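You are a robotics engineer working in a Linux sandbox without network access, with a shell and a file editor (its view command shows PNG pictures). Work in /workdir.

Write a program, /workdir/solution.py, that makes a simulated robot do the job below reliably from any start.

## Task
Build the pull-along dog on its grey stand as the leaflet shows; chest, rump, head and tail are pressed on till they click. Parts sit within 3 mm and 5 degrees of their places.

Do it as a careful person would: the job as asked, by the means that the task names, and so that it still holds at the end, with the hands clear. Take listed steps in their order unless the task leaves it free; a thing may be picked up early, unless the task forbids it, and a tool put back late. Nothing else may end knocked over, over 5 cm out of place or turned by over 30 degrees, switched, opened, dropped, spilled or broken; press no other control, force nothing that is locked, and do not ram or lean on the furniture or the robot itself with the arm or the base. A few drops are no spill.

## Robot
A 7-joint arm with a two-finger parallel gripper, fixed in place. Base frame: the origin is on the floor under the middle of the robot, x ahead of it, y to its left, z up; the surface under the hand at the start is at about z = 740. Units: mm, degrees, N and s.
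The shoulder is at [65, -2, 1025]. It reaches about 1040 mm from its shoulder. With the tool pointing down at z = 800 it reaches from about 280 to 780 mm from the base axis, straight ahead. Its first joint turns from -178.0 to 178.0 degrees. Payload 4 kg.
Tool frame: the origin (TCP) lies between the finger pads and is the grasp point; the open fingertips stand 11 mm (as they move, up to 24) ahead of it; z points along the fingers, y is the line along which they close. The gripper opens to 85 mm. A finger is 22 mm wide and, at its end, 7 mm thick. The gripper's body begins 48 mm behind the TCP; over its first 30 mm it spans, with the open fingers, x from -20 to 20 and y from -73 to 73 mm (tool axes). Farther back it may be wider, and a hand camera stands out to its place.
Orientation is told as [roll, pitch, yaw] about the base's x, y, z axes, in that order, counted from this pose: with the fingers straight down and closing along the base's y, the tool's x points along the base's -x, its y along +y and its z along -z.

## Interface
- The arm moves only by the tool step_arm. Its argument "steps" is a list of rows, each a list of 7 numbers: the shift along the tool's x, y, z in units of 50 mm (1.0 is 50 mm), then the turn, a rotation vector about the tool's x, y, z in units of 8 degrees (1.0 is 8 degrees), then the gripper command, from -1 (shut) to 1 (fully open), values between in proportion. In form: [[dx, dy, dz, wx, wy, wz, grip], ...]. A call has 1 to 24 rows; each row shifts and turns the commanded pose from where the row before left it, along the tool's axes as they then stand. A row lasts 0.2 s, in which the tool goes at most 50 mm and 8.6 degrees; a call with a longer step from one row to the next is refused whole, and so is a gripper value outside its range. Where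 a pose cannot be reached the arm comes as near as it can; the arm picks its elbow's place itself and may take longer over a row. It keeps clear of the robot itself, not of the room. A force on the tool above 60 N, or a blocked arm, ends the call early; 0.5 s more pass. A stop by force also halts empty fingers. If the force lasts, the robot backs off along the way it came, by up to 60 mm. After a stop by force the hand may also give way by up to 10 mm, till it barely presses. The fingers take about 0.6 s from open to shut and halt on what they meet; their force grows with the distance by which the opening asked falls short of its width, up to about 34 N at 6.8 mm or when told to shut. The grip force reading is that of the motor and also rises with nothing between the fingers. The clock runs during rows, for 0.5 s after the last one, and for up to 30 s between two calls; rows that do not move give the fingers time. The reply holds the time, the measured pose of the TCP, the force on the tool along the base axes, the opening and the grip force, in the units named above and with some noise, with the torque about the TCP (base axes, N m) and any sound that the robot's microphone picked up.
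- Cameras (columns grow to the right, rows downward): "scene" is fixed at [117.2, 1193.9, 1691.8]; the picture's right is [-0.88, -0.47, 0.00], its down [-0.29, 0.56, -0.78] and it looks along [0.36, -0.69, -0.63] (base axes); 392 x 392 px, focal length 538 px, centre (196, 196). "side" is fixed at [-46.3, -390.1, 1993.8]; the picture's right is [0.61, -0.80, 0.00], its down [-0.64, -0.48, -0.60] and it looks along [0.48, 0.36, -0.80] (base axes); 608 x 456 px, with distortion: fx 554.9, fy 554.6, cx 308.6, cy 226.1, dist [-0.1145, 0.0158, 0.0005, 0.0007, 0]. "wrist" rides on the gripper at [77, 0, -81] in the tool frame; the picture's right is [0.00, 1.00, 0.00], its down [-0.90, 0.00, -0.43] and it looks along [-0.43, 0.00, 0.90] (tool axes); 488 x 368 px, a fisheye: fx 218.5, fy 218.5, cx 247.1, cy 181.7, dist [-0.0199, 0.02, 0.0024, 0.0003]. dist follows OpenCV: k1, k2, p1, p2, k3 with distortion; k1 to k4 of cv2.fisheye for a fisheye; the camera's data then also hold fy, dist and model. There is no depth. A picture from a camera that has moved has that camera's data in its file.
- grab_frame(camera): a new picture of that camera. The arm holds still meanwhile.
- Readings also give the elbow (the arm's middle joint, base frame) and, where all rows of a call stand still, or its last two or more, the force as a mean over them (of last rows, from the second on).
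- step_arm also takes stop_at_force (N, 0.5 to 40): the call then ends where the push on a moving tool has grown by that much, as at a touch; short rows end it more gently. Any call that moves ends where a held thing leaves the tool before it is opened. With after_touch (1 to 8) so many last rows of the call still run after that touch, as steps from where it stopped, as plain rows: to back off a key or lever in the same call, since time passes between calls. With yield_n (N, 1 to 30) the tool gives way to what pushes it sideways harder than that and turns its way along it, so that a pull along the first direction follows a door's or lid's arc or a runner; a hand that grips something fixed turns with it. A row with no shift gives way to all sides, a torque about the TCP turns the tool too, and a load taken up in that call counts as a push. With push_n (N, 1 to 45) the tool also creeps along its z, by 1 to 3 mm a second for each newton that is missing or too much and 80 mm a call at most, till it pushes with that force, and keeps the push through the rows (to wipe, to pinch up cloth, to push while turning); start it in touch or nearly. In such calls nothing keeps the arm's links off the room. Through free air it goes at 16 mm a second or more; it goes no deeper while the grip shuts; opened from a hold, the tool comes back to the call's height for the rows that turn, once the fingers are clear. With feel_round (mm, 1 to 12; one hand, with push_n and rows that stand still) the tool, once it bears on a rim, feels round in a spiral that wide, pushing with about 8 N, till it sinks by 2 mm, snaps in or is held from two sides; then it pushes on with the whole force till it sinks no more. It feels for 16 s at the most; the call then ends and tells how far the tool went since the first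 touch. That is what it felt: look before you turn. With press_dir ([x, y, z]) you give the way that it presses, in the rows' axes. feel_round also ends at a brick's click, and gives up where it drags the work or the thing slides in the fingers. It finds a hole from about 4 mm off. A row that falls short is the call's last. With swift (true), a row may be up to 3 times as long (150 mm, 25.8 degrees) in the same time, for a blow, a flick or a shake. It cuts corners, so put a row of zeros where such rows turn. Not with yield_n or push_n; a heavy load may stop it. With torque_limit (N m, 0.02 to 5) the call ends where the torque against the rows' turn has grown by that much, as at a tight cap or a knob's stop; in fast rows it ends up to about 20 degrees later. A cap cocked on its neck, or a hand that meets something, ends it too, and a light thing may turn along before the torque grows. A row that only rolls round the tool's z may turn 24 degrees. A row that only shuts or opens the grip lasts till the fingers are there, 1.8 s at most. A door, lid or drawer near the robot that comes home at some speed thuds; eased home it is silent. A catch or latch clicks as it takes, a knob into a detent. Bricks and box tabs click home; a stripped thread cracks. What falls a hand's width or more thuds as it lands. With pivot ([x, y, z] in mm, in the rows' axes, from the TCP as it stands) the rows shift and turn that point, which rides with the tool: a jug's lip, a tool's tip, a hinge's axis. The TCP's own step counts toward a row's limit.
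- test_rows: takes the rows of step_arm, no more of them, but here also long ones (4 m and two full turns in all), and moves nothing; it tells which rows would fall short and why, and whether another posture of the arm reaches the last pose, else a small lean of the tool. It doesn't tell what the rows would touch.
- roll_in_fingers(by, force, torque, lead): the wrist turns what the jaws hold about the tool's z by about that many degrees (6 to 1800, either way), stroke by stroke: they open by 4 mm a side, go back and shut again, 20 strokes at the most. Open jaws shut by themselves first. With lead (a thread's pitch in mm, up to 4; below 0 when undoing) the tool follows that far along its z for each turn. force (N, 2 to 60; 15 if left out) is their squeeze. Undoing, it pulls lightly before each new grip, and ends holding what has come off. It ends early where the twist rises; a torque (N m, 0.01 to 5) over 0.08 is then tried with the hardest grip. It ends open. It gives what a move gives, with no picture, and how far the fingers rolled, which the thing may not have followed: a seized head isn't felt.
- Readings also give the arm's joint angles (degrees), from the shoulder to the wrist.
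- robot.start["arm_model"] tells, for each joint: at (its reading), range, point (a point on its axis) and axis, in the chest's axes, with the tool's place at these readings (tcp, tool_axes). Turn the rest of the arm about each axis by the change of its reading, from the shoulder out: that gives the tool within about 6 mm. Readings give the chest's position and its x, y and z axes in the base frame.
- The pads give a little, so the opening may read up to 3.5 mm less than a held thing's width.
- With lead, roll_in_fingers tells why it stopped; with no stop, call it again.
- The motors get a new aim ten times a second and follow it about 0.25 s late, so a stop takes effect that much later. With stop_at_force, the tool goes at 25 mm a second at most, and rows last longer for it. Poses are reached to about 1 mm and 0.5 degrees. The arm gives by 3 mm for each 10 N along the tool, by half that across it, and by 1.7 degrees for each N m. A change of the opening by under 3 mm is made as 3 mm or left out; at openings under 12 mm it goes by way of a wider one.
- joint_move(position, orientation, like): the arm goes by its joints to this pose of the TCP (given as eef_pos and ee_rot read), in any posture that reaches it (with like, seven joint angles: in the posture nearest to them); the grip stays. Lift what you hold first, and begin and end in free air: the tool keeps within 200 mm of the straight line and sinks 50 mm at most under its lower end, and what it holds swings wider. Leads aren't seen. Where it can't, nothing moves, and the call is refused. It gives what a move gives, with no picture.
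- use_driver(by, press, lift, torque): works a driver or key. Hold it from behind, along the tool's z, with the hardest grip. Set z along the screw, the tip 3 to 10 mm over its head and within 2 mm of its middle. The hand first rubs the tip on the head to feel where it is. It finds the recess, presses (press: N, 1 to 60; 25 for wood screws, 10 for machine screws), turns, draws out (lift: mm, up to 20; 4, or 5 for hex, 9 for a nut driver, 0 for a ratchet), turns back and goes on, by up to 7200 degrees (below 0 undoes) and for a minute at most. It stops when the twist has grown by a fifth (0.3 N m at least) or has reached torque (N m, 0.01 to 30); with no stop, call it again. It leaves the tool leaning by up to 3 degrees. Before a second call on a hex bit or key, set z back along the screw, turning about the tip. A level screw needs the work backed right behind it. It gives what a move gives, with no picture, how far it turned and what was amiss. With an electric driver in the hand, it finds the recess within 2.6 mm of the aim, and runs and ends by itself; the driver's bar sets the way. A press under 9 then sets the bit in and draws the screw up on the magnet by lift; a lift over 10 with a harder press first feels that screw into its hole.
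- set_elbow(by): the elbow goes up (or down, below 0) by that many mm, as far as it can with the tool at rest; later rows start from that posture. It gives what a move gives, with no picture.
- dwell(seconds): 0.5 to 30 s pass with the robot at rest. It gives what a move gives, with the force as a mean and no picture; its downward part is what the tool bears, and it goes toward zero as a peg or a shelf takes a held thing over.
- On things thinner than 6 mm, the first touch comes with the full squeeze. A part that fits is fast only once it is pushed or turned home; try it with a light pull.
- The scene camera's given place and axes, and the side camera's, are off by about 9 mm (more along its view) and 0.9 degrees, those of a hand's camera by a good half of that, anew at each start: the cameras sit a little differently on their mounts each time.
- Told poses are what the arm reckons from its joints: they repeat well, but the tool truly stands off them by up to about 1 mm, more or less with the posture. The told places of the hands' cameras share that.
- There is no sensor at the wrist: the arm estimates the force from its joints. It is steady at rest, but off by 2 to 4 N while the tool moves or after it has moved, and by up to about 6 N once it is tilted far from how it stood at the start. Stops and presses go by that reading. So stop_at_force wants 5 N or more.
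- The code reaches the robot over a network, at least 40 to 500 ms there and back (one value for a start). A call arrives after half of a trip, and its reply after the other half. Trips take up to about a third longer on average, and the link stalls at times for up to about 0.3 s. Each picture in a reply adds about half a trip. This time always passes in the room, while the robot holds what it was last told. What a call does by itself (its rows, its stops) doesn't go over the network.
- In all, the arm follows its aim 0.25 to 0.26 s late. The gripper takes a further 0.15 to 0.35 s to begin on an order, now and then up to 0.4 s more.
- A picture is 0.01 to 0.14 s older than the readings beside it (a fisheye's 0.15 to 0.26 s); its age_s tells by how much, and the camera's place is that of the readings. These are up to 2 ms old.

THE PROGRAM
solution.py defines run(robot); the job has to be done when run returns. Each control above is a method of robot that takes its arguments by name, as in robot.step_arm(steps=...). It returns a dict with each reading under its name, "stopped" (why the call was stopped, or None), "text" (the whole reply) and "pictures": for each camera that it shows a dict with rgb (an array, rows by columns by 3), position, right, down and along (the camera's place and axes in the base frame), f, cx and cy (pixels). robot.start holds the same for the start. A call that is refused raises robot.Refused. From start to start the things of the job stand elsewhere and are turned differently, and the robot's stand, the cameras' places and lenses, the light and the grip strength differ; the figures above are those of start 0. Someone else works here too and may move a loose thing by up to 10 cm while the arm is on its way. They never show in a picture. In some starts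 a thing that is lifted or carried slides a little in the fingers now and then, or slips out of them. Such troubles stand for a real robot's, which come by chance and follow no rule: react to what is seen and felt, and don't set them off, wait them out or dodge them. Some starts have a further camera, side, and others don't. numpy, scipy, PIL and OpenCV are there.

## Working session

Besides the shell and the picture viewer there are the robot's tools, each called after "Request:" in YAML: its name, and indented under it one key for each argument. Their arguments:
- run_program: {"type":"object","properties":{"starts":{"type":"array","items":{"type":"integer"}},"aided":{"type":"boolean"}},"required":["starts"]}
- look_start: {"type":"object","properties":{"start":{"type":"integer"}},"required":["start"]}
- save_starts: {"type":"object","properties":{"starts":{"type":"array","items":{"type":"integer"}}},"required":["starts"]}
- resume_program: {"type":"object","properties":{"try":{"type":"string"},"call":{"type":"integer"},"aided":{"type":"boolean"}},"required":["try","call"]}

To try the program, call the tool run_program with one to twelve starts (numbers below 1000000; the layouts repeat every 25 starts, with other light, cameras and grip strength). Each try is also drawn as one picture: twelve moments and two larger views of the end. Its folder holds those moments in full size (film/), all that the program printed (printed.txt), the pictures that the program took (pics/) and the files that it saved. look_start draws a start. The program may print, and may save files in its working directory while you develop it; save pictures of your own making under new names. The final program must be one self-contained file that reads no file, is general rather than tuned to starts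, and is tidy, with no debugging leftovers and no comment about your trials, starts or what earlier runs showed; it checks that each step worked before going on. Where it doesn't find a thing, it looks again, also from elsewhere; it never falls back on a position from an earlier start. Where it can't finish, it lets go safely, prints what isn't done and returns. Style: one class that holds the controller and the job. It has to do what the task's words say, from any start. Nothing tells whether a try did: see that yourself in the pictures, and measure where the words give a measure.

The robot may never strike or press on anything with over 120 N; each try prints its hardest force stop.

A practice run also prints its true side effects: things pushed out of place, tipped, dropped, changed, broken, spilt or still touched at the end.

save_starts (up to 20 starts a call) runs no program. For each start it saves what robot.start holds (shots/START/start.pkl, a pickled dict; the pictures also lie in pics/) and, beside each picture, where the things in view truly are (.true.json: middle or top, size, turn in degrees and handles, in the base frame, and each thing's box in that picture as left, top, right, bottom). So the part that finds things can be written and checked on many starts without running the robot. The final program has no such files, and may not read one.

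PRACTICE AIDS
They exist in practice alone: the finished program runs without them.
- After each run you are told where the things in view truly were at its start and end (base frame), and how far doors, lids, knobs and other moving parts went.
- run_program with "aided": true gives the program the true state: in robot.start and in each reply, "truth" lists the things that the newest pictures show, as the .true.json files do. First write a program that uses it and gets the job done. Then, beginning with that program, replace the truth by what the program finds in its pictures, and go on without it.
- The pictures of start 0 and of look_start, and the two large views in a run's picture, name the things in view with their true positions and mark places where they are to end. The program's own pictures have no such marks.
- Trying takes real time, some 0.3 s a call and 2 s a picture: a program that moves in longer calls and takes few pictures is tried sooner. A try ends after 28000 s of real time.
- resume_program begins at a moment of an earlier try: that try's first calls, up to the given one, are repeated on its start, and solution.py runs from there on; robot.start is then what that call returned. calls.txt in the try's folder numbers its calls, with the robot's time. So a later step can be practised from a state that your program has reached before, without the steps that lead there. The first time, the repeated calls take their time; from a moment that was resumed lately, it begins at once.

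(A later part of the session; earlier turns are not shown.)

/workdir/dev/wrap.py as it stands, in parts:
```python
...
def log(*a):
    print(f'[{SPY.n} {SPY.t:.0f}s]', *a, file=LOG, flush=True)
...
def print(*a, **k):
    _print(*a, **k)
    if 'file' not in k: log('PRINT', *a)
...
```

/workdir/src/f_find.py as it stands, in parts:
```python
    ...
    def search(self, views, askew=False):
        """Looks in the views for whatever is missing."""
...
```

```bash
cd /workdir; sed -n '/^\[146 /,/^\[153 /p' runs/022_start133/log.txt | cut -c1-150; sed -n '/^\[829 /,/^\[865 /p' runs/022_start133/log.txt | cut -c1-330;  tail -5 runs/022_start133/log.txt | cut -c1-200
```

```text
[146 248s]   plan chest@[ 471.  -329.8  760. ] e=0.81 w14 tip[20  5 52] tilt 45>45 final=False 
[152 258s]    shot 31 q [-5 53  3 89 49 61 44]
[152 258s]   reidentify [v] chest@[ 470.  -331.3  759.8] e=0.81 -> None 0.6s
[152 258s] explore
[152 258s] survey 600 90
[158 272s]    shot 32 q [-34  38  34  61 -20  86 -72]
[164 280s]    shot 33 q [-30  34  -5  64   3  82 -89]
[168 285s]    shot 34 q [-10  34 -11  65   7  82 -94]
[172 290s]    shot 35 q [  9  34 -18  65  10  82 -98]
[176 295s]    shot 36 q [  30   37  -23   62   14   84 -103]
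[176 295s]   review gone new chest@[ 470.6 -330.9  759.5] e=0.87 missing []
[176 295s]   plan chest@[ 470.6 -330.9  759.5] e=0.87 w14 tip[20  5 52] tilt 45>45 final=False 
[182 310s]    shot 37 q [-20  57 -23  87  66  76  34]
[182 310s]   reidentify [v] chest@[ 469.7 -331.7  759.4] e=0.87 -> None 0.6s
[182 310s] explore
[182 310s] survey 600 90
[188 323s]    shot 38 q [-49  36   3  60  -2  84 -84]
[192 328s]    shot 39 q [-30  34  -4  64   2  82 -88]
[196 333s]    shot 40 q [-10  34 -10  66   5  81 -93]
[200 338s]    shot 41 q [ 11  35 -16  64   9  82 -98]
[204 343s]    shot 42 q [  31   37  -21   62   12   83 -102]
[204 343s]   review gone new chest@[ 470.4 -330.9  759.7] e=0.88 missing []
[204 343s]   plan chest@[ 470.4 -330.9  759.7] e=0.88 w14 tip[20  5 52] tilt 45>45 final=False 
[210 358s]    shot 43 q [-19  56 -22  88  64  75  35]
[210 358s]   reidentify [v] chest@[ 469.7 -331.5  759.7] e=0.88 -> None 0.6s
[210 358s] explore
[210 358s] survey 600 90
[216 371s]    shot 44 q [-49  36   4  60  -3  84 -84]
[220 376s]    shot 45 q [-29  34  -3  64   1  82 -88]
[224 381s]    shot 46 q [ -8  34  -7  65   4  82 -92]
[228 386s]    shot 47 q [ 12  34 -13  65   8  82 -97]
[232 391s]    shot 48 q [  32   36  -19   62   11   83 -101]
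[232 391s]   review gone new chest@[ 470.4 -331.1  759.5] e=0.89 missing []
[232 391s]   plan chest@[ 470.4 -331.1  759.5] e=0.89 w14 tip[20  5 52] tilt 45>45 final=False 
[238 407s]    shot 49 q [-19  56 -21  87  64  74  36]
[238 407s]   reidentify [v] chest@[ 469.8 -331.9  759.7] e=0.89 -> None 0.6s
[238 407s] explore
[238 407s] survey 600 90
[244 422s]    shot 50 q [-48  36   5  61  -3  83 -83]
[248 426s]    shot 51 q [-28  34   0  64   0  82 -87]
[252 430s]    shot 52 q [ -8  34  -6  65   3  82 -92]
[256 436s]    shot 53 q [ 12  34 -12  65   7  81 -97]
[260 441s]    shot 54 q [  33   37  -18   61   11   84 -101]
[260 441s]   review gone new chest@[ 470.6 -331.   759.7] e=0.85 missing []
[260 441s]   plan chest@[ 470.6 -331.   759.7] e=0.85 w14 tip[20  5 52] tilt 45>45 final=False 
[266 456s]    shot 55 q [-18  56 -19  87  63  73  36]
[266 456s]   reidentify [v] chest@[ 469.8 -331.8  759.6] e=0.85 -> None 0.5s
[266 456s] explore
[266 456s] survey 600 90
[272 470s]    shot 56 q [-47  36   7  61  -4  83 -83]
[276 476s]    shot 57 q [-27  34   2  64  -1  82 -86]
[280 480s]    shot 58 q [ -7  33  -4  66   2  81 -91]
[284 485s]    shot 59 q [ 13  34 -11  64   6  82 -96]
[288 490s]    shot 60 q [  33   36  -17   62   10   83 -100]
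[288 490s]   review gone new chest@[ 470.5 -330.8  759.7] e=0.88 missing []
[288 490s]   plan chest@[ 470.5 -330.8  759.7] e=0.88 w14 tip[20  5 52] tilt 45>45 final=False 
[294 505s]    shot 61 q [-18  55 -19  87  62  73  36]
[294 505s]   reidentify [v] chest@[ 469.8 -331.4  759.6] e=0.88 -> None 0.5s
[294 505s] explore
[294 505s] survey 600 90
[300 518s]    shot 62 q [-46  36   9  61  -5  83 -82]
[304 523s]    shot 63 q [-27  34   2  64  -1  82 -86]
[308 527s]    shot 64 q [ -6  33  -3  66   1  81 -90]
[312 532s]    shot 65 q [ 14  34  -9  64   5  82 -96]
[316 537s]    shot 66 q [  34   36  -16   62    9   83 -100]
[316 537s]   review gone new chest@[ 470.5 -330.9  759.7] e=0.86 missing []
[316 537s]   plan chest@[ 470.5 -330.9  759.7] e=0.86 w14 tip[20  5 52] tilt 45>45 final=False 
[322 552s]    shot 67 q [-17  55 -17  87  62  72  37]
[322 552s]   reidentify [v] chest@[ 469.5 -331.7  759.8] e=0.86 -> None 0.5s
[322 552s] explore
[322 552s] survey 600 90
[328 566s]    shot 68 q [-46  36  10  61  -6  84 -81]
[332 570s]    shot 69 q [-26  34   4  65  -2  82 -86]
[336 575s]    shot 70 q [ -7  33  -4  66   2  81 -90]
[340 579s]    shot 71 q [ 14  34  -8  65   4  81 -95]
[344 584s]    shot 72 q [  34   36  -15   62    9   83 -100]
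[344 584s]   review gone new chest@[ 470.2 -330.9  759.7] e=0.85 missing []
[344 584s]   plan chest@[ 470.2 -330.9  759.7] e=0.85 w14 tip[20  5 52] tilt 45>45 final=False 
[350 599s]    shot 73 q [-16  54 -15  88  61  70  37]
[350 599s]   reidentify [v] chest@[ 469.9 -331.8  759.6] e=0.85 -> None 0.6s
[350 599s] explore
[350 599s] survey 600 90
[356 613s]    shot 74 q [-45  36  11  61  -6  84 -81]
[360 617s]    shot 75 q [-25  34   6  64  -3  82 -85]
[364 622s]    shot 76 q [ -6  33  -1  66   0  81 -89]
[368 626s]    shot 77 q [ 14  34  -8  64   5  82 -95]
[372 631s]    shot 78 q [ 35  36 -13  62   7  83 -98]
[372 631s]   review gone new chest@[ 470.5 -331.1  759.5] e=0.85 missing []
[372 631s]   plan chest@[ 470.5 -331.1  759.5] e=0.85 w14 tip[20  5 52] tilt 45>45 final=False 
[378 646s]    shot 79 q [-16  55 -15  88  60  71  37]
[378 646s]   reidentify [v] chest@[ 469.9 -331.3  759.5] e=0.85 -> None 0.5s
[378 646s] explore
[378 646s] survey 600 90
[384 659s]    shot 80 q [-44  36  13  61  -8  84 -80]
[388 665s]    shot 81 q [-24  34   8  65  -4  82 -84]
[392 669s]    shot 82 q [ -4  33   1  66   0  81 -90]
[396 674s]    shot 83 q [ 15  34  -6  65   3  82 -94]
[400 679s]    shot 84 q [ 35  36 -13  62   7  83 -99]
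[400 679s]   review gone new chest@[ 470.4 -331.   759.7] e=0.86 missing []
[400 679s]   plan chest@[ 470.4 -331.   759.7] e=0.86 w14 tip[20  5 52] tilt 45>45 final=False 
[406 694s]    shot 85 q [-15  55 -14  87  60  71  38]
[406 694s]   reidentify [v] chest@[ 469.9 -331.9  759.6] e=0.86 -> None 0.6s
[406 694s] explore
[406 694s] survey 600 90
[412 708s]    shot 86 q [-43  36  15  61  -9  84 -79]
[416 712s]    shot 87 q [-24  34   8  64  -5  82 -84]
[420 716s]    shot 88 q [ -4  33   1  66   0  81 -89]
[424 721s]    shot 89 q [ 16  34  -4  65   2  82 -93]
[428 725s]    shot 90 q [ 36  36 -11  62   6  83 -98]
[428 725s]   review gone new chest@[ 470.3 -330.8  759.6] e=0.86 missing []
[428 725s]   plan chest@[ 470.3 -330.8  759.6] e=0.86 w14 tip[20  5 52] tilt 45>45 final=False 
[434 740s]    shot 91 q [-14  54 -12  88  58  69  38]
[434 740s]   reidentify [v] chest@[ 469.8 -331.5  759.5] e=0.86 -> None 0.7s
[434 740s] PRINT Setback: the chest could not be brought into a fitting grasp
[434 740s] recover
[437 746s] mount_part
[437 746s] check_dog
[442 753s]    shot 92 q [  2  49 -34  62  40  82  58]
[449 766s]    shot 93 q [ 13  45  19  60 -14  75   8]
[454 775s]    shot 94 q [  6  46  32  65 -37  80 -59]
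[454 775s]    seat wheels 1.0
[454 775s]    seat wheels 0.6
[454 775s] explore
[454 775s] survey 600 90
[461 786s]    shot 95 q [-42  36  18  61 -10  84 -79]
[465 790s]    shot 96 q [-22  34  12  65  -7  82 -82]
[469 795s]    shot 97 q [ -2  33   5  66  -3  82 -87]
[473 799s]    shot 98 q [ 18  34  -1  65   0  82 -92]
[477 804s]    shot 99 q [ 38  36  -8  62   4  83 -96]
[477 804s]   review gone new chest@[ 470.3 -330.9  759.6] e=0.86 missing []
[477 804s]   plan chest@[ 470.3 -330.9  759.6] e=0.86 w14 tip[20  6 54] tilt 30>60 final=False 
[483 820s]    shot 100 q [  -3   47   21   90   21   48 -107]
[483 820s]   reidentify [v] chest@[ 470.8 -330.4  759. ] e=0.74 -> chest@[ 470.8 -330.4  759. ] e=0.74 0.5s
[483 820s] take chest@[ 470.8 -330.4  759. ] e=0.74 T[ 20 -15  66] 13.80
[487 827s]     step_arm3 {} p=[500.4, -307.7, 774.1] F=[0.3, 0.7, -2.3] gap=13.9 gf=42.9 
[490 829s]    shot 101 q [  -6   48   21   91   20   45 -105]
[490 829s]    held [-0.7  0.1  0.4] [-0.2 -0.9 -0.3] 0.82
[490 829s] put_down T[ 471 -330  740] T[ 471 -330  740]
[494 837s]    shot 102 q [-72  64 -12  69 -42  81 -47]
[494 837s]    held [-0.1 -0.1 -0.8] [0.1 0.4 0. ] 0.72
[498 846s]   plan chest@[ 471.  -329.8  775. ] e=0.73 w40 tip[ 8  0 20] tilt 0>0 final=True 
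[504 856s]    shot 103 q [-44  43 -10  84   8  54  -8]
[504 856s]   reidentify [v] chest@[ 468.2 -327.8  774.2] e=0.81 -> chest@[ 468.2 -327.8  774.2] e=0.81 0.5s
[504 856s] take chest@[ 468.2 -327.8  774.2] e=0.81 T[ 8  0 43] 40.00
[508 863s]     step_arm3 {} p=[474.3, -332.6, 782.0] F=[1.6, 0.2, -0.8] gap=39.9 gf=42.2 
[511 866s]    shot 104 q [-44  44  -9  86   8  50  -8]
[511 866s]    held [-1.1  0.2  0.5] [-0.2  0.3  0.1] 0.76
[511 866s] insert 3 T[0 0 0]
[516 875s]    shot 105 q [ -8  54 -39  65  32  72  61]
[516 875s]    held [-0.6 -0.8  0. ] [-0.1 -0.7 -0.1] 0.72
[519 878s]    shot 106 q [ -8  55 -39  66  33  69  61]
[519 878s]    held [ 0.2 -0.2 -0.5] [-0.1  0.5 -0. ] 0.69
[520 880s]     step_arm9 {'stop_at_force': 7} p=[651.3, 101.8, 840.2] F=[1.0, -0.2, -1.4] gap=39.9 gf=42.5 stopped in row 7: TOUCH
[520 880s]    proud [-0.  -0.3  9.5]
[521 884s]     step_arm5 {'push_n': 10, 'press_dir': [-0.0, 0.01, 1.0], 'feel_round': 4} p=[651.8, 101.4, 830.4] F=[-0.8, -0.5, -0.4] gap=39.9 gf=42.4
[521 884s]    proud [ 0.4 -0.5 -0.3]
[522 886s]     step_arm5 {'push_n': 20, 'press_dir': [-0.0, 0.01, 1.0]} p=[651.6, 101.4, 830.1] F=[-8.1, -2.3, 19.1] gap=39.9 gf=42.6 
[522 886s]    proud [ 0.4 -0.6 -0.6]
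[525 892s] mount_part
[525 892s]   plan rump@[ 409.1 -133.6  762.2] e=0.72 w40 tip[ 0  0 20] tilt 0>0 final=True 
[532 907s]    shot 107 q [-15  26   8 118  -6  36 104]
[532 907s]   reidentify [v] rump@[ 409.9 -133.   761.5] e=0.80 -> rump@[ 409.9 -133.   761.5] e=0.80 0.6s
[532 907s] take rump@[ 409.9 -133.   761.5] e=0.80 T[ 0  0 43] 40.20
[536 914s]     step_arm3 {} p=[410.3, -133.0, 782.6] F=[1.8, 0.4, -2.1] gap=39.9 gf=42.7 
[539 916s]    shot 108 q [-16  29   7 118  -6  34 104]
[539 916s]    held [-0.9  0.3  0.7] [-0.4  0.2  0.1] 0.81
[539 916s] insert 4 T[0 0 0]
[540 918s]     step_arm22 {} p=[422.7, -131.4, 839.7] F=[0.0, 0.3, -2.3] gap=0.0 gf=31.7 stopped in row 4: the held thing left the tool; the commanded
[540 918s] PRINT Setback: the rump slipped out of the fingers
[540 918s] recover
[543 923s] mount_part
[543 923s] check_dog
[548 930s]    shot 109 q [21 45  7 64 10 73 75]
[552 937s]    shot 110 q [ 14  45  22  61 -16  75   9]
[557 945s]    shot 111 q [  7  47  34  65 -39  80 -58]
[557 945s]    seat wheels 0.8
[557 945s] explore
[557 945s] survey 600 90
[564 956s]    shot 112 q [-42  36  18  61 -10  84 -79]
[568 961s]    shot 113 q [-21  34  12  64  -7  82 -83]
[572 965s]    shot 114 q [ -2  33   5  66  -3  81 -87]
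[576 970s]    shot 115 q [ 18  34  -1  65   0  81 -91]
[580 974s]    shot 116 q [ 38  36  -8  62   4  83 -96]
[580 974s]   review gone new rump@[ 412.2 -131.5  762.2] e=0.76 missing []
[580 974s]   plan rump@[ 412.2 -131.5  762.2] e=0.76 w40 tip[-2  0 20] tilt 15>15 final=True 
[585 988s]    shot 117 q [-31  31   5 113 -23  45 -49]
[585 988s]   reidentify [v] rump@[ 413.2 -129.6  761.2] e=0.83 -> rump@[ 413.2 -129.6  761.2] e=0.83 0.4s
[585 988s] take rump@[ 413.2 -129.6  761.2] e=0.83 T[ 4  0 42] 40.20
[589 995s]     step_arm3 {} p=[413.3, -133.3, 781.6] F=[2.6, 0.5, -0.3] gap=39.9 gf=42.5 
[592 998s]    shot 118 q [-29  32   4 114 -24  42 -50]
[592 998s]    held [-0.5 -0.5 -0.1] [-0.2 -0.7 -0.1] 0.73
[592 998s] insert 4 T[0 0 0]
[597 1008s]    shot 119 q [ -6  51 -26  67  36  72  64]
[597 1008s]    held [-0.9 -0.6  1. ] [ 0.2  1.  -0.2] 0.58
[600 1011s]    shot 120 q [ -5  52 -26  69  38  70  62]
[600 1011s]    held [ 0.5  0.6 -0.3] [-0.1  0.3  0. ] 0.47
[601 1015s]     step_arm11 {'stop_at_force': 7} p=[651.2, 1.5, 840.0] F=[0.2, -1.2, -3.6] gap=39.9 gf=42.4 stopped in row 10: TOUCH
[601 1015s]    proud [ 0.5 -1.1  9.3]
[602 1018s]     step_arm5 {'push_n': 10, 'press_dir': [0.27, 0.0, 0.96], 'feel_round': 4} p=[650.7, 0.9, 829.6] F=[-1.3, -0.3, -1.3] gap=39.9 gf=42.3 
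[602 1018s]    proud [ 0.5 -1.6 -1.1]
[603 1020s]     step_arm5 {'push_n': 20, 'press_dir': [0.27, -0.01, 0.96]} p=[650.9, 0.9, 829.5] F=[-8.5, -0.6, 20.1] gap=39.9 gf=42.7 
[603 1020s]    proud [ 0.7 -1.6 -1.2]
[606 1025s] mount_part
[606 1025s]   plan collar@[556.3 354.5 744.8] e=0.88 w38 tip[0 0 2] tilt 0>0 final=True 
[611 1036s]    shot 121 q [ 22  57 -31  65  28  65  38]
[611 1036s]   reidentify [v] collar@[553.9 354.1 744.8] e=0.88 -> None 0.5s
[611 1036s]   review gone new collar@[501.4 296.7 744.8] e=0.93 missing []
[611 1036s]   plan collar@[501.4 296.7 744.8] e=0.93 w38 tip[0 0 2] tilt 0>0 final=True 
[618 1050s]    shot 122 q [38 44  8 87 -7 50 60]
[618 1050s]   reidentify [v] collar@[502.4 297.3 744.7] e=0.96 -> collar@[502.4 297.3 744.7] e=0.96 0.2s
[618 1050s] take collar@[502.4 297.3 744.7] e=0.96 T[ 0  0 24] 38.00
[622 1057s]     step_arm3 {} p=[502.8, 297.1, 764.7] F=[1.5, 0.5, -1.8] gap=37.6 gf=43.3 
[625 1059s]    shot 123 q [37 45  6 86 -6 49 61]
[625 1059s]    held [-0.5 -0.1 -0.3] [-0.   0.5 -0. ] 0.68
[625 1059s] insert 5 T[0 0 0]
[630 1067s]    shot 124 q [ 24  48  30  62 -22  75   4]
[630 1067s]    held [-0.3  1.1  0. ] [-0.1  0.3 -0. ] 0.7
[633 1070s]    shot 125 q [ 24  49  29  64 -23  73   4]
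[633 1070s]    held [ 0.7 -0.2 -0.3] [ 0.  -0.2  0. ] 0.77
[636 1075s]    shot 126 q [ 24  51  28  66 -24  68   5]
[636 1075s]    held [-0.   0.2 -0. ] [ 0.   1.1 -0. ] 0.86
[636 1075s]    proud [0.3 0.4 0.6]
[641 1081s]    shot 127 q [ 24  48  30  62 -23  75   4]
[641 1081s]    seat collar 1.8
[641 1081s] mount_part
[641 1081s]   plan head@[ 636.6 -100.9  760.7] e=0.78 w40 tip[ 0  0 11] tilt 0>0 final=True 
[649 1105s]    shot 128 q [  5  53  35  72 -31  64 -52]
[649 1105s]   reidentify [v] head@[ 637.  -100.   760.8] e=0.69 -> head@[ 637.  -100.   760.8] e=0.69 0.7s
[649 1105s] take head@[ 637.  -100.   760.8] e=0.69 T[ 0  0 34] 40.20
[653 1113s]     step_arm3 {} p=[638.8, -119.8, 773.0] F=[-0.2, 0.4, 0.5] gap=39.9 gf=42.4 
[656 1115s]    shot 129 q [  5  54  34  73 -31  62 -51]
[656 1115s]    held [ 0.3  0.4 -0.9] [-0.2  0.1 -0.1] 0.73
[656 1115s] insert 6 T[0 0 0]
[660 1122s]    shot 130 q [ 28  48  38  63 -29  77 -83]
[660 1122s]    held [-0.1 -0.3 -0. ] [0.1 0.3 0. ] 0.8
[663 1125s]    shot 131 q [ 28  50  37  65 -29  74 -83]
[663 1125s]    held [0.2 0.2 0. ] [-0.1  0.1 -0.1] 0.78
[664 1128s]     step_arm11 {'stop_at_force': 7} p=[651.7, 114.2, 879.8] F=[0.4, 0.6, 0.1] gap=39.9 gf=43.2 stopped in row 11: TOUCH
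[666 1130s]    shot 132 q [ 28  51  38  65 -31  73 -82]
[666 1130s]    held [-0.  -0.3 -0.4] [-0.   0.1 -0.1] 0.77
[666 1130s]    proud [ 0.1 -0.6  5.9]
[667 1131s]     step_arm5 {'push_n': 18, 'press_dir': [0.01, -0.01, 1.0]} p=[651.7, 114.4, 875.1] F=[-3.6, -1.8, 15.9] gap=39.9 gf=42.4 heard: snap
[667 1131s]    proud [ 0.3 -0.4  1.2]
[668 1133s]     step_arm5 {'push_n': 20, 'press_dir': [0.01, 0.0, 1.0]} p=[651.8, 114.4, 875.1] F=[-4.8, -1.9, 20.3] gap=39.9 gf=43.2 
[668 1133s]    proud [ 0.4 -0.4  1.2]
[671 1138s] mount_part
[671 1138s]   plan ear@[547.6  17.5 745.4] e=0.86 w20 tip[0 1 3] tilt 39>23 final=True 
[680 1165s]    shot 133 q [-57  48 -38 120 -41  18 121]
[680 1165s]   reidentify [v] ear@[549.1  16.6 745.4] e=0.98 -> ear@[549.1  16.6 745.4] e=0.98 0.4s
< truncated lines 250-342 >
...p=17.5 gf=42.8 stopped in row 12: TOUCH
[848 1446s]    proud [ 0.4  0.1 10.9]
[849 1464s]     step_arm5 {'push_n': 10, 'press_dir': [0.47, 0.03, 0.88], 'feel_round': 4} p=[647.0, -0.4, 893.7] F=[-0.2, -4.1, 3.7] gap=17.5 gf=42.6
[851 1465s]    shot 166 q [  4  53 -23  63  45  83  59]
[851 1465s]    held [-3.   2.8 -4.3] [-3.9 -3.   0.5] 0.78 SLIDE
[854 1467s]    shot 167 q [  4  53 -23  63  45  83  59]
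[854 1467s]    held [-0.3  0.3  0.4] [-0.3 -0.3 -0.2] 0.74
[857 1470s]    shot 168 q [  2  54 -24  54  41  90  66]
[857 1470s]    held [ 0.1 -0.1 -0.1] [0.1 0.4 0.1] 0.73
[858 1474s]     step_arm14 {'stop_at_force': 7} p=[652.6, -4.2, 894.6] F=[1.2, -0.5, -1.8] gap=17.5 gf=43.0 stopped in row 12: TOUCH
[858 1474s]    proud [ 0.9  1.  11.5]
[859 1491s]     step_arm5 {'push_n': 10, 'press_dir': [0.43, 0.1, 0.9], 'feel_round': 4} p=[650.4, 1.1, 890.8] F=[-2.8, 0.1, 6.4] gap=17.2 gf=42.7 the
[861 1492s]    shot 169 q [  3  56 -23  56  41  88  65]
[861 1492s]    held [-5.6  1.5 -0.6] [-2.1 -2.4  0.3] 0.71
[864 1494s]    shot 170 q [  3  56 -23  56  41  88  65]
[864 1494s]    held [0.3 0.3 0.1] [-0.2 -0.3 -0.5] 0.74
[865 1496s]     step_arm5 {'stop_at_force': 10} p=[651.7, -3.5, 912.9] F=[0.8, 0.8, -1.9] gap=0.0 gf=30.9 heard: thud | stopped in row 5: the held thi
[865 1496s] PRINT Setback: the tail slipped out of the fingers
[865 1496s] recover
[868 1501s] mount_part
[868 1501s] check_dog
[873 1507s]    shot 171 q [  5  47 -27  63  35  79  60]
[877 1514s]    shot 172 q [ -2  46 -15  60  11  74  -7]
[881 1520s]    shot 173 q [ -9  44  -1  64 -15  73 -73]
[881 1520s]    seat ear 1.5
[881 1520s]    seat ear 1.8
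[881 1520s] explore
[881 1520s] survey 600 90
[886 1528s]    shot 174 q [-42  36  18  61 -10  84 -79]
[890 1532s]    shot 175 q [-22  34  12  64  -7  82 -82]
[894 1538s]    shot 176 q [ -2  33   5  66  -3  81 -88]
[898 1543s]    shot 177 q [ 18  34  -2  65   2  82 -93]
[902 1548s]    shot 178 q [ 38  35  -8  62   4  82 -97]
[902 1548s]   review gone new tail@[ 422.  -103.   748.3] e=0.88 missing []
[902 1548s]   plan tail@[ 422.  -103.   748.3] e=0.88 w18 tip[ 2  0 36] tilt 57>30 final=True 
[909 1568s]    shot 179 q [-94  67 -43 109 -12  46 129]
[909 1568s]   reidentify [v] tail@[ 423.2 -103.6  748.2] e=0.90 -> tail@[ 423.2 -103.6  748.2] e=0.90 0.2s
[909 1568s] inspect tail@[ 423.2 -103.6  748.2] e=0.90
[916 1582s]    shot 180 q [ -3  32  -2 116  25  38  57]
[920 1588s]    shot 181 q [ -8  39  12 100  -8  57   9]
[924 1595s]    shot 182 q [-11  34  26 116 -41  47 -37]
[924 1595s]   reidentify [v v v] tail@[ 422.9 -102.   747.8] e=0.81 -> tail@[ 422.9 -102.   747.8] e=0.81 4.1s
[924 1595s]   plan tail@[ 422.9 -102.   747.8] e=0.81 w18 tip[ 2  0 36] tilt 57>30 final=True 
[931 1614s]    shot 183 q [-86  61 -30 109 -28  51 144]
[931 1614s]   reidentify [v v v v] tail@[ 423.  -102.2  747.7] e=0.75 -> tail@[ 423.  -102.2  747.7] e=0.75 0.7s
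[931 1614s] take tail@[ 423.  -102.2  747.7] e=0.75 T[14  0 57] 17.80
[935 1621s]     step_arm3 {} p=[403.5, -132.4, 763.5] F=[1.1, 0.4, 1.9] gap=18.2 gf=42.4 
[938 1623s]    shot 184 q [-83  60 -33 113 -32  45 144]
[938 1623s]    held [-1.1  0.9  0. ] [-0.9 -1.2  0. ] 0.78
[938 1623s] insert 9 T[0 0 0]
[943 1633s]    shot 185 q [12 48 -3 60 30 82 70]
[943 1633s]    held [-0.1 -0.8  1. ] [ 0.5 -0.8  0.6] 0.76
[946 1636s]    shot 186 q [12 49 -3 62 30 80 69]
[946 1636s]    held [0.1 0.3 0.1] [-0.2 -0.2 -0. ] 0.78
[947 1639s]     step_arm14 {'stop_at_force': 7} p=[650.9, -6.0, 902.1] F=[-1.6, -0.1, -1.9] gap=18.2 gf=42.7 stopped in row 12: TOUCH
[947 1639s]    proud [-0.2  0.6 11.5]
[948 1656s]     step_arm5 {'push_n': 10, 'press_dir': [0.47, 0.01, 0.88], 'feel_round': 4} p=[647.8, -1.6, 898.2] F=[0.0, -1.3, 6.8] gap=17.5 gf=42.3 
[950 1658s]    shot 187 q [12 50 -3 64 30 77 66]
[950 1658s]    held [-5.   1.2 -0.6] [-1.5 -0.8  0.7] 0.72
[953 1660s]    shot 188 q [12 50 -3 64 30 77 66]
[953 1660s]    held [ 0.1  0.2 -0. ] [-0.2 -0.3 -0.4] 0.69
[956 1663s]    shot 189 q [11 49 -4 60 29 81 70]
[956 1663s]    held [-0.1  0.1  0.1] [-0.2  0.1  0.2] 0.75
[957 1666s]     step_arm14 {'stop_at_force': 7} p=[650.8, -2.8, 898.6] F=[1.3, -1.4, -1.5] gap=17.5 gf=42.9 stopped in row 12: TOUCH
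[957 1666s]    proud [-0.6  0.3 10.7]
[958 1684s]     step_arm5 {'push_n': 10, 'press_dir': [0.46, 0.05, 0.89], 'feel_round': 4} p=[647.3, -3.9, 894.2] F=[4.2, -0.5, 5.3] gap=17.2 gf=42.4 
[960 1685s]    shot 190 q [12 51 -3 62 30 78 67]
[960 1685s]    held [-2.3  2.  -1.3] [-2.6  4.1  0.2] 0.81 SLIDE
[963 1688s]    shot 191 q [11 51 -4 62 29 79 68]
[963 1688s]    held [-0.5 -0.1 -0. ] [0.1 0.5 0.3] 0.74
[966 1690s]    shot 192 q [14 54 -2 54 31 87 70]
[966 1690s]    held [0.4 0.3 0.1] [-0.3 -0.4 -0.4] 0.72
[967 1694s]     step_arm14 {'stop_at_force': 7} p=[650.5, 1.6, 893.2] F=[2.1, -0.7, -0.6] gap=17.2 gf=42.6 stopped in row 13: TOUCH
[967 1694s]    proud [-0.4 -0.3  8.7]
[968 1711s]     step_arm5 {'push_n': 10, 'press_dir': [0.52, 0.09, 0.85], 'feel_round': 4} p=[646.2, 3.9, 889.1] F=[2.6, 0.8, 7.1] gap=17.2 gf=42.5 th
[970 1712s]    shot 193 q [14 54 -2 58 31 84 67]
[970 1712s]    held [-4.9  3.4 -1.2] [-4.4 -1.5  0.3] 0.69
[973 1715s]    shot 194 q [14 54 -2 58 31 84 68]
[973 1715s]    held [-0.2 -0.2 -0. ] [0.2 0.4 0. ] 0.74
[976 1718s]    shot 195 q [13 58 -2 45 28 95 73]
[976 1718s]    held [ 0.4 -0.2  0.1] [ 0.3 -0.3  0.1] 0.73
[977 1721s]     step_arm14 {'stop_at_force': 7} p=[653.3, 4.7, 889.7] F=[1.5, -1.9, -1.7] gap=17.2 gf=43.0 stopped in row 14: TOUCH
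[977 1721s]    proud [1.2 1.1 7.8]
[978 1729s]     step_arm5 {'push_n': 10, 'press_dir': [0.5, 0.15, 0.85], 'feel_round': 4} p=[654.4, 0.1, 881.7] F=[2.1, -2.9, -2.8] gap=0.0 gf=31.7 th
[978 1729s] PRINT Setback: the tail slipped out of the fingers
[978 1729s] recover
[981 1733s] mount_part
[981 1733s] check_dog
[986 1739s]    shot 196 q [13 45 -9 64 22 75 68]
[990 1746s]    shot 197 q [ 6 44  4 61 -3 73  2]
[994 1753s]    shot 198 q [ -1  45  17  64 -28  77 -64]
[994 1753s]    seat ear 1.6
[994 1753s]    seat ear 1.5
[994 1753s] explore
[994 1753s] survey 600 90
[999 1763s]    shot 199 q [-34  38  35  61 -21  86 -72]
[1005 1770s]    shot 200 q [-31  34  -6  64   3  82 -89]
[1009 1775s]    shot 201 q [-11  34 -12  65   6  82 -94]
[1013 1780s]    shot 202 q [ 10  35 -17  65  10  82 -98]
[1017 1785s]    shot 203 q [  31   37  -22   61   13   84 -103]
[1017 1785s]   review gone new tail@[592.1 -41.  748. ] e=0.87 missing []
[1017 1785s]   plan tail@[592.1 -41.  748. ] e=0.87 NONE 
[1017 1785s] inspect tail@[592.1 -41.  748. ] e=0.87
[1022 1795s]    shot 204 q [-28  45 -17  79  -3  61 -77]
[1027 1806s]    shot 205 q [-15  35 -15 114  37  14 -35]
[1032 1816s]    shot 206 q [-28  50 -50  81  40  67  59]
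[1032 1816s]   reidentify [v v v] tail@[592.8 -40.8 748.1] e=0.82 -> tail@[592.8 -40.8 748.1] e=0.82 10.8s
[1032 1816s]   plan tail@[592.8 -40.8 748.1] e=0.82 NONE 
[1032 1816s] PRINT Setback: there is no grasp for the tail
[1032 1816s] recover
[1035 1832s] mount_part
[1035 1832s] check_dog
[1042 1842s]    shot 207 q [18 44  1 64 15 73 72]
[1046 1849s]    shot 208 q [ 11  45  15  60 -11  74   6]
[1051 1857s]    shot 209 q [  5  46  29  65 -36  79 -60]
[1051 1857s]    seat ear 1.6
[1051 1857s]    seat ear 1.8
[1051 1857s]   plan tail@[592.8 -40.8 748.1] e=0.82 NONE 
[1051 1857s] inspect tail@[592.8 -40.8 748.1] e=0.82
[1058 1868s]    shot 210 q [-19  43  -1  80 -16  62 -68]
[1063 1879s]    shot 211 q [ -9  34  -6 114  16  12 -14]
[1068 1889s]    shot 212 q [-22  45 -37  81  29  63  66]
[1068 1889s]   reidentify [v v v] tail@[592.7 -40.7 748. ] e=0.79 -> tail@[592.7 -40.7 748. ] e=0.79 10.2s
[1068 1889s]   plan tail@[592.7 -40.7 748. ] e=0.79 NONE 
[1068 1889s] PRINT Setback: there is no grasp for the tail
[1068 1889s] recover
[1071 1903s] mount_part
[1071 1903s] check_dog
[1078 1913s]    shot 213 q [18 45  1 64 15 73 72]
[1082 1920s]    shot 214 q [ 11  45  16  60 -12  74   7]
[1087 1928s]    shot 215 q [  5  46  29  65 -36  79 -60]
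[1087 1928s]    seat ear 1.7
[1087 1928s]    seat ear 1.8
[1087 1928s]   plan tail@[592.7 -40.7 748. ] e=0.79 NONE 
[1087 1928s] inspect tail@[592.7 -40.7 748. ] e=0.79
[1094 1940s]    shot 216 q [-19  43  -1  80 -16  62 -68]
[1099 1951s]    shot 217 q [-10  34  -6 114  16  12 -15]
[1104 1960s]    shot 218 q [-23  46 -38  81  29  63  67]
[1104 1960s]   reidentify [v v v] tail@[592.5 -40.7 748. ] e=0.82 -> tail@[592.5 -40.7 748. ] e=0.82 9.8s
[1104 1960s]   plan tail@[592.5 -40.7 748. ] e=0.82 NONE 
[1104 1960s] PRINT Setback: there is no grasp for the tail
[1104 1960s] recover
[1107 1974s] mount_part
[1107 1974s] check_dog
[1114 1984s]    shot 219 q [18 45  1 64 15 74 72]
[1118 1992s]    shot 220 q [ 11  45  16  61 -11  74   7]
[1123 2000s]    shot 221 q [  4  46  28  66 -36  79 -60]
[1123 2000s]    seat ear 1.6
[1123 2000s]    seat ear 1.7
[1123 2000s]   plan tail@[592.5 -40.7 748. ] e=0.82 NONE 
[1123 2000s] inspect tail@[592.5 -40.7 748. ] e=0.82
[1130 2011s]    shot 222 q [-18  43   1  80 -17  62 -67]
[1135 2022s]    shot 223 q [ -8  34  -6 114  16  12 -14]
[1140 2032s]    shot 224 q [-22  45 -37  81  28  63  67]
[1140 2032s]   reidentify [v v v] tail@[592.7 -40.6 748.1] e=0.80 -> tail@[592.7 -40.6 748.1] e=0.80 13.0s
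[1140 2032s]   plan tail@[592.7 -40.6 748.1] e=0.80 NONE 
[1140 2032s] PRINT Setback: there is no grasp for the tail
[1140 2032s] recover
[1143 2049s] mount_part
[1143 2049s] check_dog
[1150 2059s]    shot 225 q [18 44  1 64 15 73 72]
[1154 2066s]    shot 226 q [ 11  44  16  61 -11  73   7]
[1159 2074s]    shot 227 q [  5  46  29  65 -35  79 -60]
[1159 2074s]    seat ear 1.5
[1159 2074s]    seat ear 1.6
[1159 2074s]   plan tail@[592.7 -40.6 748.1] e=0.80 NONE 
[1159 2074s] inspect tail@[592.7 -40.6 748.1] e=0.80
[1166 2086s]    shot 228 q [-19  43  -1  80 -16  62 -67]
[1171 2096s]    shot 229 q [ -9  34  -6 115  16  11 -14]
[1176 2106s]    shot 230 q [-23  45 -37  82  29  62  66]
[1176 2106s]   reidentify [v v v] tail@[592.8 -40.7 747.9] e=0.80 -> tail@[592.8 -40.7 747.9] e=0.80 11.5s
[1176 2106s]   plan tail@[592.8 -40.7 747.9] e=0.80 NONE 
[1176 2106s] PRINT Setback: there is no grasp for the tail
[1176 2106s] recover
[1179 2122s] mount_part
[1179 2122s] check_dog
[1186 2132s]    shot 231 q [18 44  1 64 15 74 72]
[1190 2139s]    shot 232 q [ 11  44  16  61 -11  74   7]
[1195 2147s]    shot 233 q [  4  46  28  65 -36  79 -60]
[1195 2147s]    seat ear 1.7
[1195 2147s]    seat ear 1.8
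[1195 2147s]   plan tail@[592.8 -40.7 747.9] e=0.80 NONE 
[1195 2147s] inspect tail@[592.8 -40.7 747.9] e=0.80
[1202 2159s]    shot 234 q [-18  43   1  80 -17  62 -67]
[1207 2170s]    shot 235 q [ -9  34  -6 114  16  11 -14]
[1212 2179s]    shot 236 q [-22  45 -37  81  28  63  67]
[1212 2179s]   reidentify [v v v] tail@[592.7 -40.7 748. ] e=0.78 -> tail@[592.7 -40.7 748. ] e=0.78 11.6s
[1212 2179s]   plan tail@[592.7 -40.7 748. ] e=0.78 NONE 
[1212 2179s] PRINT Setback: there is no grasp for the tail
[1212 2179s] recover
[1215 2195s] mount_part
[1215 2195s] check_dog
[1222 2205s]    shot 237 q [18 44  1 64 15 73 72]
[1226 2212s]    shot 238 q [ 12  44  16  61 -12  74   7]
[1231 2220s]    shot 239 q [  5  46  29  65 -36  79 -60]
[1231 2220s]    seat ear 1.5
[1231 2220s]    seat ear 1.8
[1231 2220s]   plan tail@[592.7 -40.7 748. ] e=0.78 NONE 
[1231 2220s] inspect tail@[592.7 -40.7 748. ] e=0.78
[1238 2232s]    shot 240 q [-19  43  -1  80 -16  62 -68]
[1243 2243s]    shot 241 q [ -9  34  -6 114  16  12 -14]
[1248 2252s]    shot 242 q [-22  45 -37  81  28  63  67]
[1248 2252s]   reidentify [v v v] tail@[592.6 -40.7 747.8] e=0.80 -> tail@[592.6 -40.7 747.8] e=0.80 12.2s
[1248 2252s]   plan tail@[592.6 -40.7 747.8] e=0.80 NONE 
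[1248 2252s] PRINT Setback: there is no grasp for the tail
[1248 2252s] recover
[1253 2273s] PRINT Not done: tail.
[1253 2273s] mount [-3.6 -0.7  1.6] [-0.2  0.2 -0.4] cpu 277.796742032
[1253 2273s] items stand@[650.6  44.7 760.4] leaflet@[942.9 133.  872.5] block@[ 623.3 -249.2  764.8] chassis@[650.6  57.9 785.1] wheels@[650.7 105.2 
[829 1403s]    shot 160 q [-90  76 -52  79   0  67 114]
[829 1403s]    held [-0.5 -0.5  0.2] [ 0.7 -1.1 -0.4] 0.83
[829 1403s] insert 9 T[0 0 0]
[834 1413s]    shot 161 q [  2  49 -26  61  47  87  59]
[834 1413s]    held [-0.2 -0.8  1.1] [ 0.6 -1.1  0.3] 0.71
[837 1416s]    shot 162 q [  2  50 -26  63  46  84  58]
[837 1416s]    held [ 0.2  0.2 -0.1] [-0.1  0.6  0. ] 0.73
[838 1419s]     step_arm14 {'stop_at_force': 7} p=[650.7, -6.1, 902.0] F=[1.9, -0.5, -0.6] gap=17.5 gf=42.9 stopped in row 13: TOUCH
[838 1419s]    proud [ 0.5 -0.1 11.5]
[839 1436s]     step_arm5 {'push_n': 10, 'press_dir': [0.47, -0.02, 0.88], 'feel_round': 4} p=[646.8, -2.9, 898.0] F=[-1.2, -3.8, 5.8] gap=17.5 gf=43.3 the tool went since the first touch: [-3.8, 2.6, -4.0]
[841 1438s]    shot 163 q [  3  51 -24  67  47  80  55]
[841 1438s]    held [-4.2  2.2 -1.1] [-2.6  0.4  1.2] 0.81
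[844 1440s]    shot 164 q [  3  51 -24  66  46  80  55]
[844 1440s]    held [ 0.1  0.2 -0.1] [-0.2  0.  -0.4] 0.74
[847 1443s]    shot 165 q [  3  52 -24  60  45  87  61]
[847 1443s]    held [-0.4 -0.2 -0.1] [ 0.1 -0.7  0.3] 0.76
[848 1446s]     step_arm14 {'stop_at_force': 7} p=[651.1, -3.6, 898.2] F=[2.5, -2.1, -1.5] gap=17.5 gf=42.8 stopped in row 12: TOUCH
[848 1446s]    proud [ 0.4  0.1 10.9]
[849 1464s]     step_arm5 {'push_n': 10, 'press_dir': [0.47, 0.03, 0.88], 'feel_round': 4} p=[647.0, -0.4, 893.7] F=[-0.2, -4.1, 3.7] gap=17.5 gf=42.6 the tool went since the first touch: [-4.1, 2.9, -4.3]
[851 1465s]    shot 166 q [  4  53 -23  63  45  83  59]
[851 1465s]    held [-3.   2.8 -4.3] [-3.9 -3.   0.5] 0.78 SLIDE
[854 1467s]    shot 167 q [  4  53 -23  63  45  83  59]
[854 1467s]    held [-0.3  0.3  0.4] [-0.3 -0.3 -0.2] 0.74
[857 1470s]    shot 168 q [  2  54 -24  54  41  90  66]
[857 1470s]    held [ 0.1 -0.1 -0.1] [0.1 0.4 0.1] 0.73
[858 1474s]     step_arm14 {'stop_at_force': 7} p=[652.6, -4.2, 894.6] F=[1.2, -0.5, -1.8] gap=17.5 gf=43.0 stopped in row 12: TOUCH
[858 1474s]    proud [ 0.9  1.  11.5]
[859 1491s]     step_arm5 {'push_n': 10, 'press_dir': [0.43, 0.1, 0.9], 'feel_round': 4} p=[650.4, 1.1, 890.8] F=[-2.8, 0.1, 6.4] gap=17.2 gf=42.7 the tool went since the first touch: [-2.4, 5.0, -3.6]
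[861 1492s]    shot 169 q [  3  56 -23  56  41  88  65]
[861 1492s]    held [-5.6  1.5 -0.6] [-2.1 -2.4  0.3] 0.71
[864 1494s]    shot 170 q [  3  56 -23  56  41  88  65]
[864 1494s]    held [0.3 0.3 0.1] [-0.2 -0.3 -0.5] 0.74
[865 1496s]     step_arm5 {'stop_at_force': 10} p=[651.7, -3.5, 912.9] F=[0.8, 0.8, -1.9] gap=0.0 gf=30.9 heard: thud | stopped in row 5: the held thing left the tool; the commanded pose is now the measured one
[1248 2252s] PRINT Setback: there is no grasp for the tail
[1248 2252s] recover
[1253 2273s] PRINT Not done: tail.
[1253 2273s] mount [-3.6 -0.7  1.6] [-0.2  0.2 -0.4] cpu 277.796742032
[1253 2273s] items stand@[650.6  44.7 760.4] leaflet@[942.9 133.  872.5] block@[ 623.3 -249.2  764.8] chassis@[650.6  57.9 785.1] wheels@[650.7 105.2 781.9] chest@[650.1 102.7 823.7] wheels@[651.  -15
```

```bash
cd /workdir; python dev/show.py 022_start133 31^ 162:held,rump:170 163:held,rump:170 162r 186:held,rump:170 187:held,rump:170
```

```text
(no output)
```

View /workdir/dev/m.png

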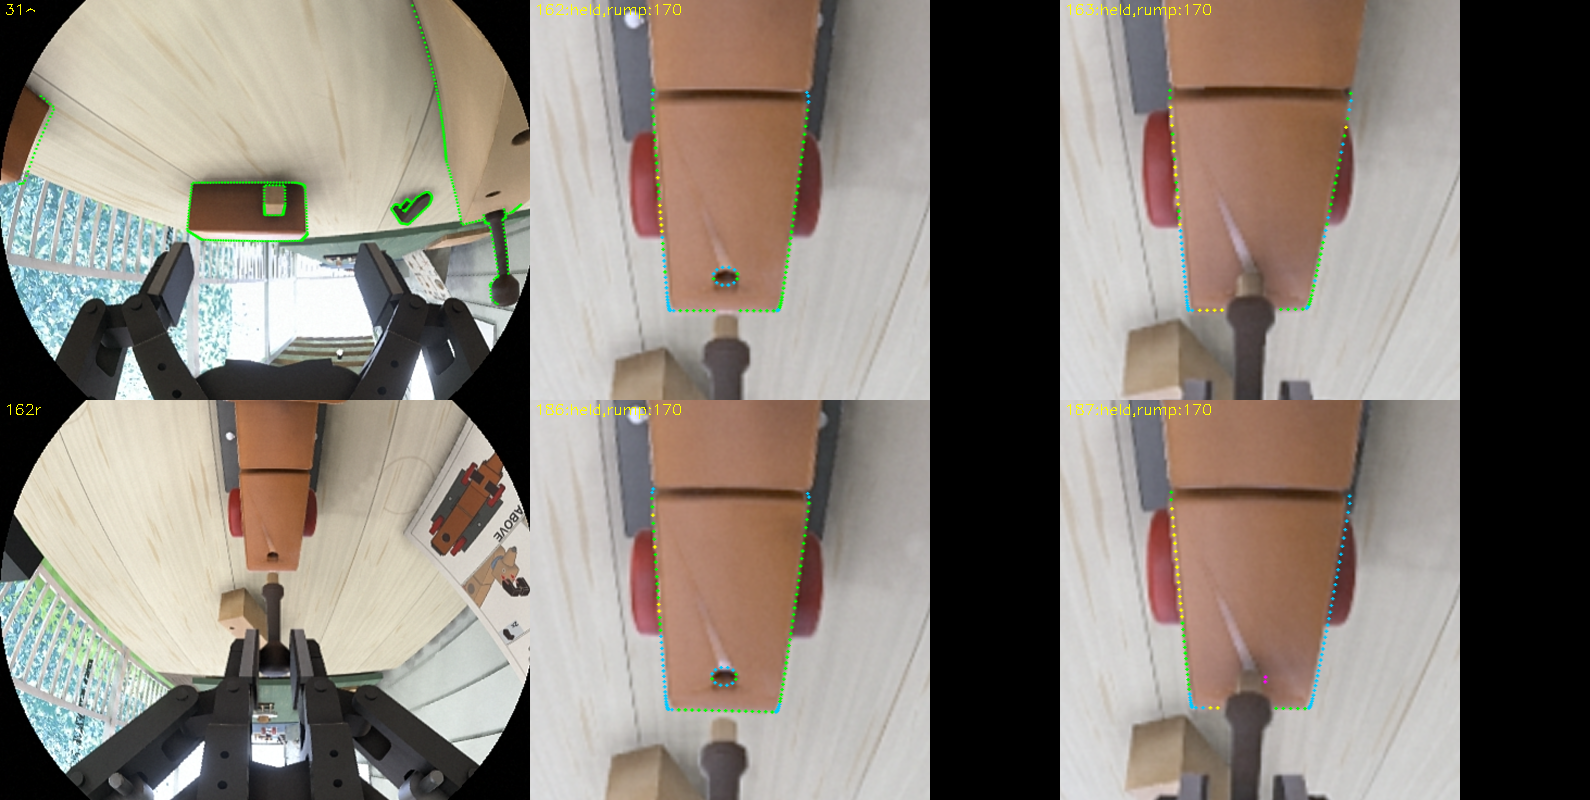

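```bash
cd /workdir; cat > dev/ins.py <<'EOF'
import glob,re,sys
nums=sys.argv[1].split(',')
for f in sorted(glob.glob('/workdir/runs/0*/log.txt')):
    run=f.split('/')[3]
    if int(run[:3])<int(sys.argv[2]): continue
    cur=None;plan=''
    for l in open(f):
        if ' plan ' in l: m=re.search(r'tilt \d+>(\d+)',l);plan=m.group(1) if m else ''
        m=re.search(r'\] insert (\d)',l)
        if m or 'mount_part' in l or 'PRINT' in l or 'check_dog' in l:
            if cur is not None and len(cur)>1: print(' '.join(cur),'FAIL' if 'Setback' in l else '')
            cur=[f'{run[:3]}/{run[9:]} n{m.group(1)} t{plan}:'] if m and m.group(1) in nums else None;last=None
        elif cur is not None:
            if 'TOUCH' in l: cur.append('T')
            if 'feel_round' in l: cur.append('feel')
            elif 'push_n' in l: cur.append('p'+re.search(r"push_n': (\d+)",l).group(1))
            if 'snap' in l: cur.append('SNAP')
            m=re.search(r'proud \[\s*(\S+)\s+(\S+)\s+([-\d.]+)',l)
            if m and cur[-1]!=m.group(3): cur.append(m.group(3))
EOF
python dev/ins.py 9 15 | cut -c1-150
```

```text
015/109 n9 t0: T 10.5 feel SNAP p25 
015/114 n9 t0: T 10.7 feel SNAP p25 
015/115 n9 t30: T 8.6 feel SNAP p25 
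015/119 n9 t30: T 11. feel 6.4 p18 6.2 p30 -8.2 p45 FAIL
016/100 n9 t0: T 10.7 10.9 T 10. 10.1 T 10.7 T 10.1 9.9 -0.4 -0.3 p18 SNAP p20 
016/109 n9 t0: 0.4 0.6 p18 SNAP p20 
016/110 n9 t30: T 1.2 1.1 p18 SNAP p20 
016/113 n9 t15: T 10.8 11.1 T 9.9 10.7 0.5 0.6 p18 SNAP p20 
016/119 n9 t45: 1.3 1.4 p18 SNAP p20 
018/101 n9 t0: T 11.1 11.6 T 10.3 10.6 T 11.6 11.5 T 11.9 11.8 T 11.6 FAIL
018/101 n9 t60: 0.3 p18 SNAP p20 
018/102 n9 t0: 0.5 0.4 p18 SNAP p20 
018/105 n9 t0: T 6.7 p18 5.3 p30 -4.4 FAIL
018/105 n9 t30: 1.3 p18 SNAP p20 
018/106 n9 t0: 0.6 0.4 p18 SNAP p20 
018/107 n9 t15: 0.3 p18 SNAP p20 
018/111 n9 t15: 1.8 1.7 p18 SNAP p20 
019/112 n9 t0: 0.7 0.9 p18 SNAP p20 
019/116 n9 t15: 0.6 p18 SNAP p20 
019/117 n9 t15: T 11.3 feel SNAP p20 
019/118 n9 t0: 0.9 p18 SNAP p20 
019/120 n9 t0: 0.9 0.7 p18 SNAP p20 
019/121 n9 t0: T 9.9 feel SNAP p20 
021/124 n9 t30: T 10.6 feel 10.5 T 10.1 feel FAIL
021/124 n9 t30: 0.8 0.7 T SNAP 
021/129 n9 t30: T 11.9 feel 8.5 FAIL
021/129 n9 t30: 1.2 1.3 T SNAP 
022/125 n9 t0: T 11.6 feel SNAP 0.4 p20 0.2 
022/128 n9 t0: 1.3 p18 SNAP -2.1 p20 -7.8 
022/133 n9 t30: T 11.5 feel T 10.9 feel T 11.5 feel FAIL
022/133 n9 t30: T 11.5 feel T 10.7 feel T 8.7 feel T 7.8 feel FAIL
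022/134 n9 t0: 1.2 p18 SNAP -3.5 p20 -12. 
022/135 n9 t30: T 11.9 feel T 8.1 feel T 4.2 p18 3. p30 -11.5 FAIL
022/135 n9 t30: 1.7 p18 SNAP 0. p20 -0.9 
022/139 n9 t0: 1.2 p18 SNAP -6.5 p20 -17.8 
022/144 n9 t45: 1.5 p18 SNAP 0.2 p20 0.1 
022/147 n9 t15: 1.2 p18 SNAP 0.2 p20 0.2 
022/148 n9 t15: 1. p18 SNAP -1.7 p20 -7. 
```

```bash
cd /workdir; python dev/ins.py 7,8 18 | awk '{k=$3; if ($4=="T") print; else n[k]++} END {for (k in n) print "straight in", k, n[k]}' | cut -c1-130; python dev/ins.py 0,1,2,3,4,5,6 19 | grep -c .;  python dev/ins.py 0,1,2,3,4,5,6 19 | grep "FAIL\|T.*T" | cut -c1-130
```

```text
018/102 n8 t15: T 9.5 feel 0.5 
018/105 n7 t8: T 10.1 feel 0.3 
018/105 n8 t45: T 11.8 feel 1.8 
018/107 n7 t15: T -0.1 0. 
018/107 n8 t7: T 10.2 feel -1. 
018/111 n7 t23: T 11.3 feel 0.4 
018/111 n8 t7: T 11.8 feel -0.5 
019/112 n8 t0: T 12.3 feel 1.4 
019/118 n7 t15: T 10.5 feel -0.3 
019/120 n7 t23: T 1.1 1.7 
019/121 n7 t15: T 11.6 feel 0.5 
019/121 n8 t45: T 10.7 feel 0.9 
021/124 n8 t7: T 10.7 feel -0.3 
021/129 n7 t8: T 10.2 feel -0.3 
021/129 n8 t7: T 10.7 feel 0.3 
022/125 n7 t45: T 11.3 feel 0.5 
022/128 n8 t7: T 10.7 feel -0.3 
022/135 n8 t0: T 11. feel -0. 
022/139 n8 t45: T 7. feel T 11. feel 3.3 p12 T 11.5 feel T 11.5 feel -1.3 
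022/147 n7 t23: T 11.4 feel 0.7 
022/147 n8 t7: T 10.6 feel -0.6 
straight in t7: 9
straight in t15: 11
straight in t0: 2
straight in t45: 1
straight in t23: 3
130
020/123 n1 t0: T FAIL
020/123 n6 t15: T 5.4 5.6 FAIL
020/123 n6 t0: T 7.3 8.2 FAIL
020/123 n6 t15: T 6.4 6.5 FAIL
021/129 n6 t30: T 5.9 6.7 T p30 SNAP 
```

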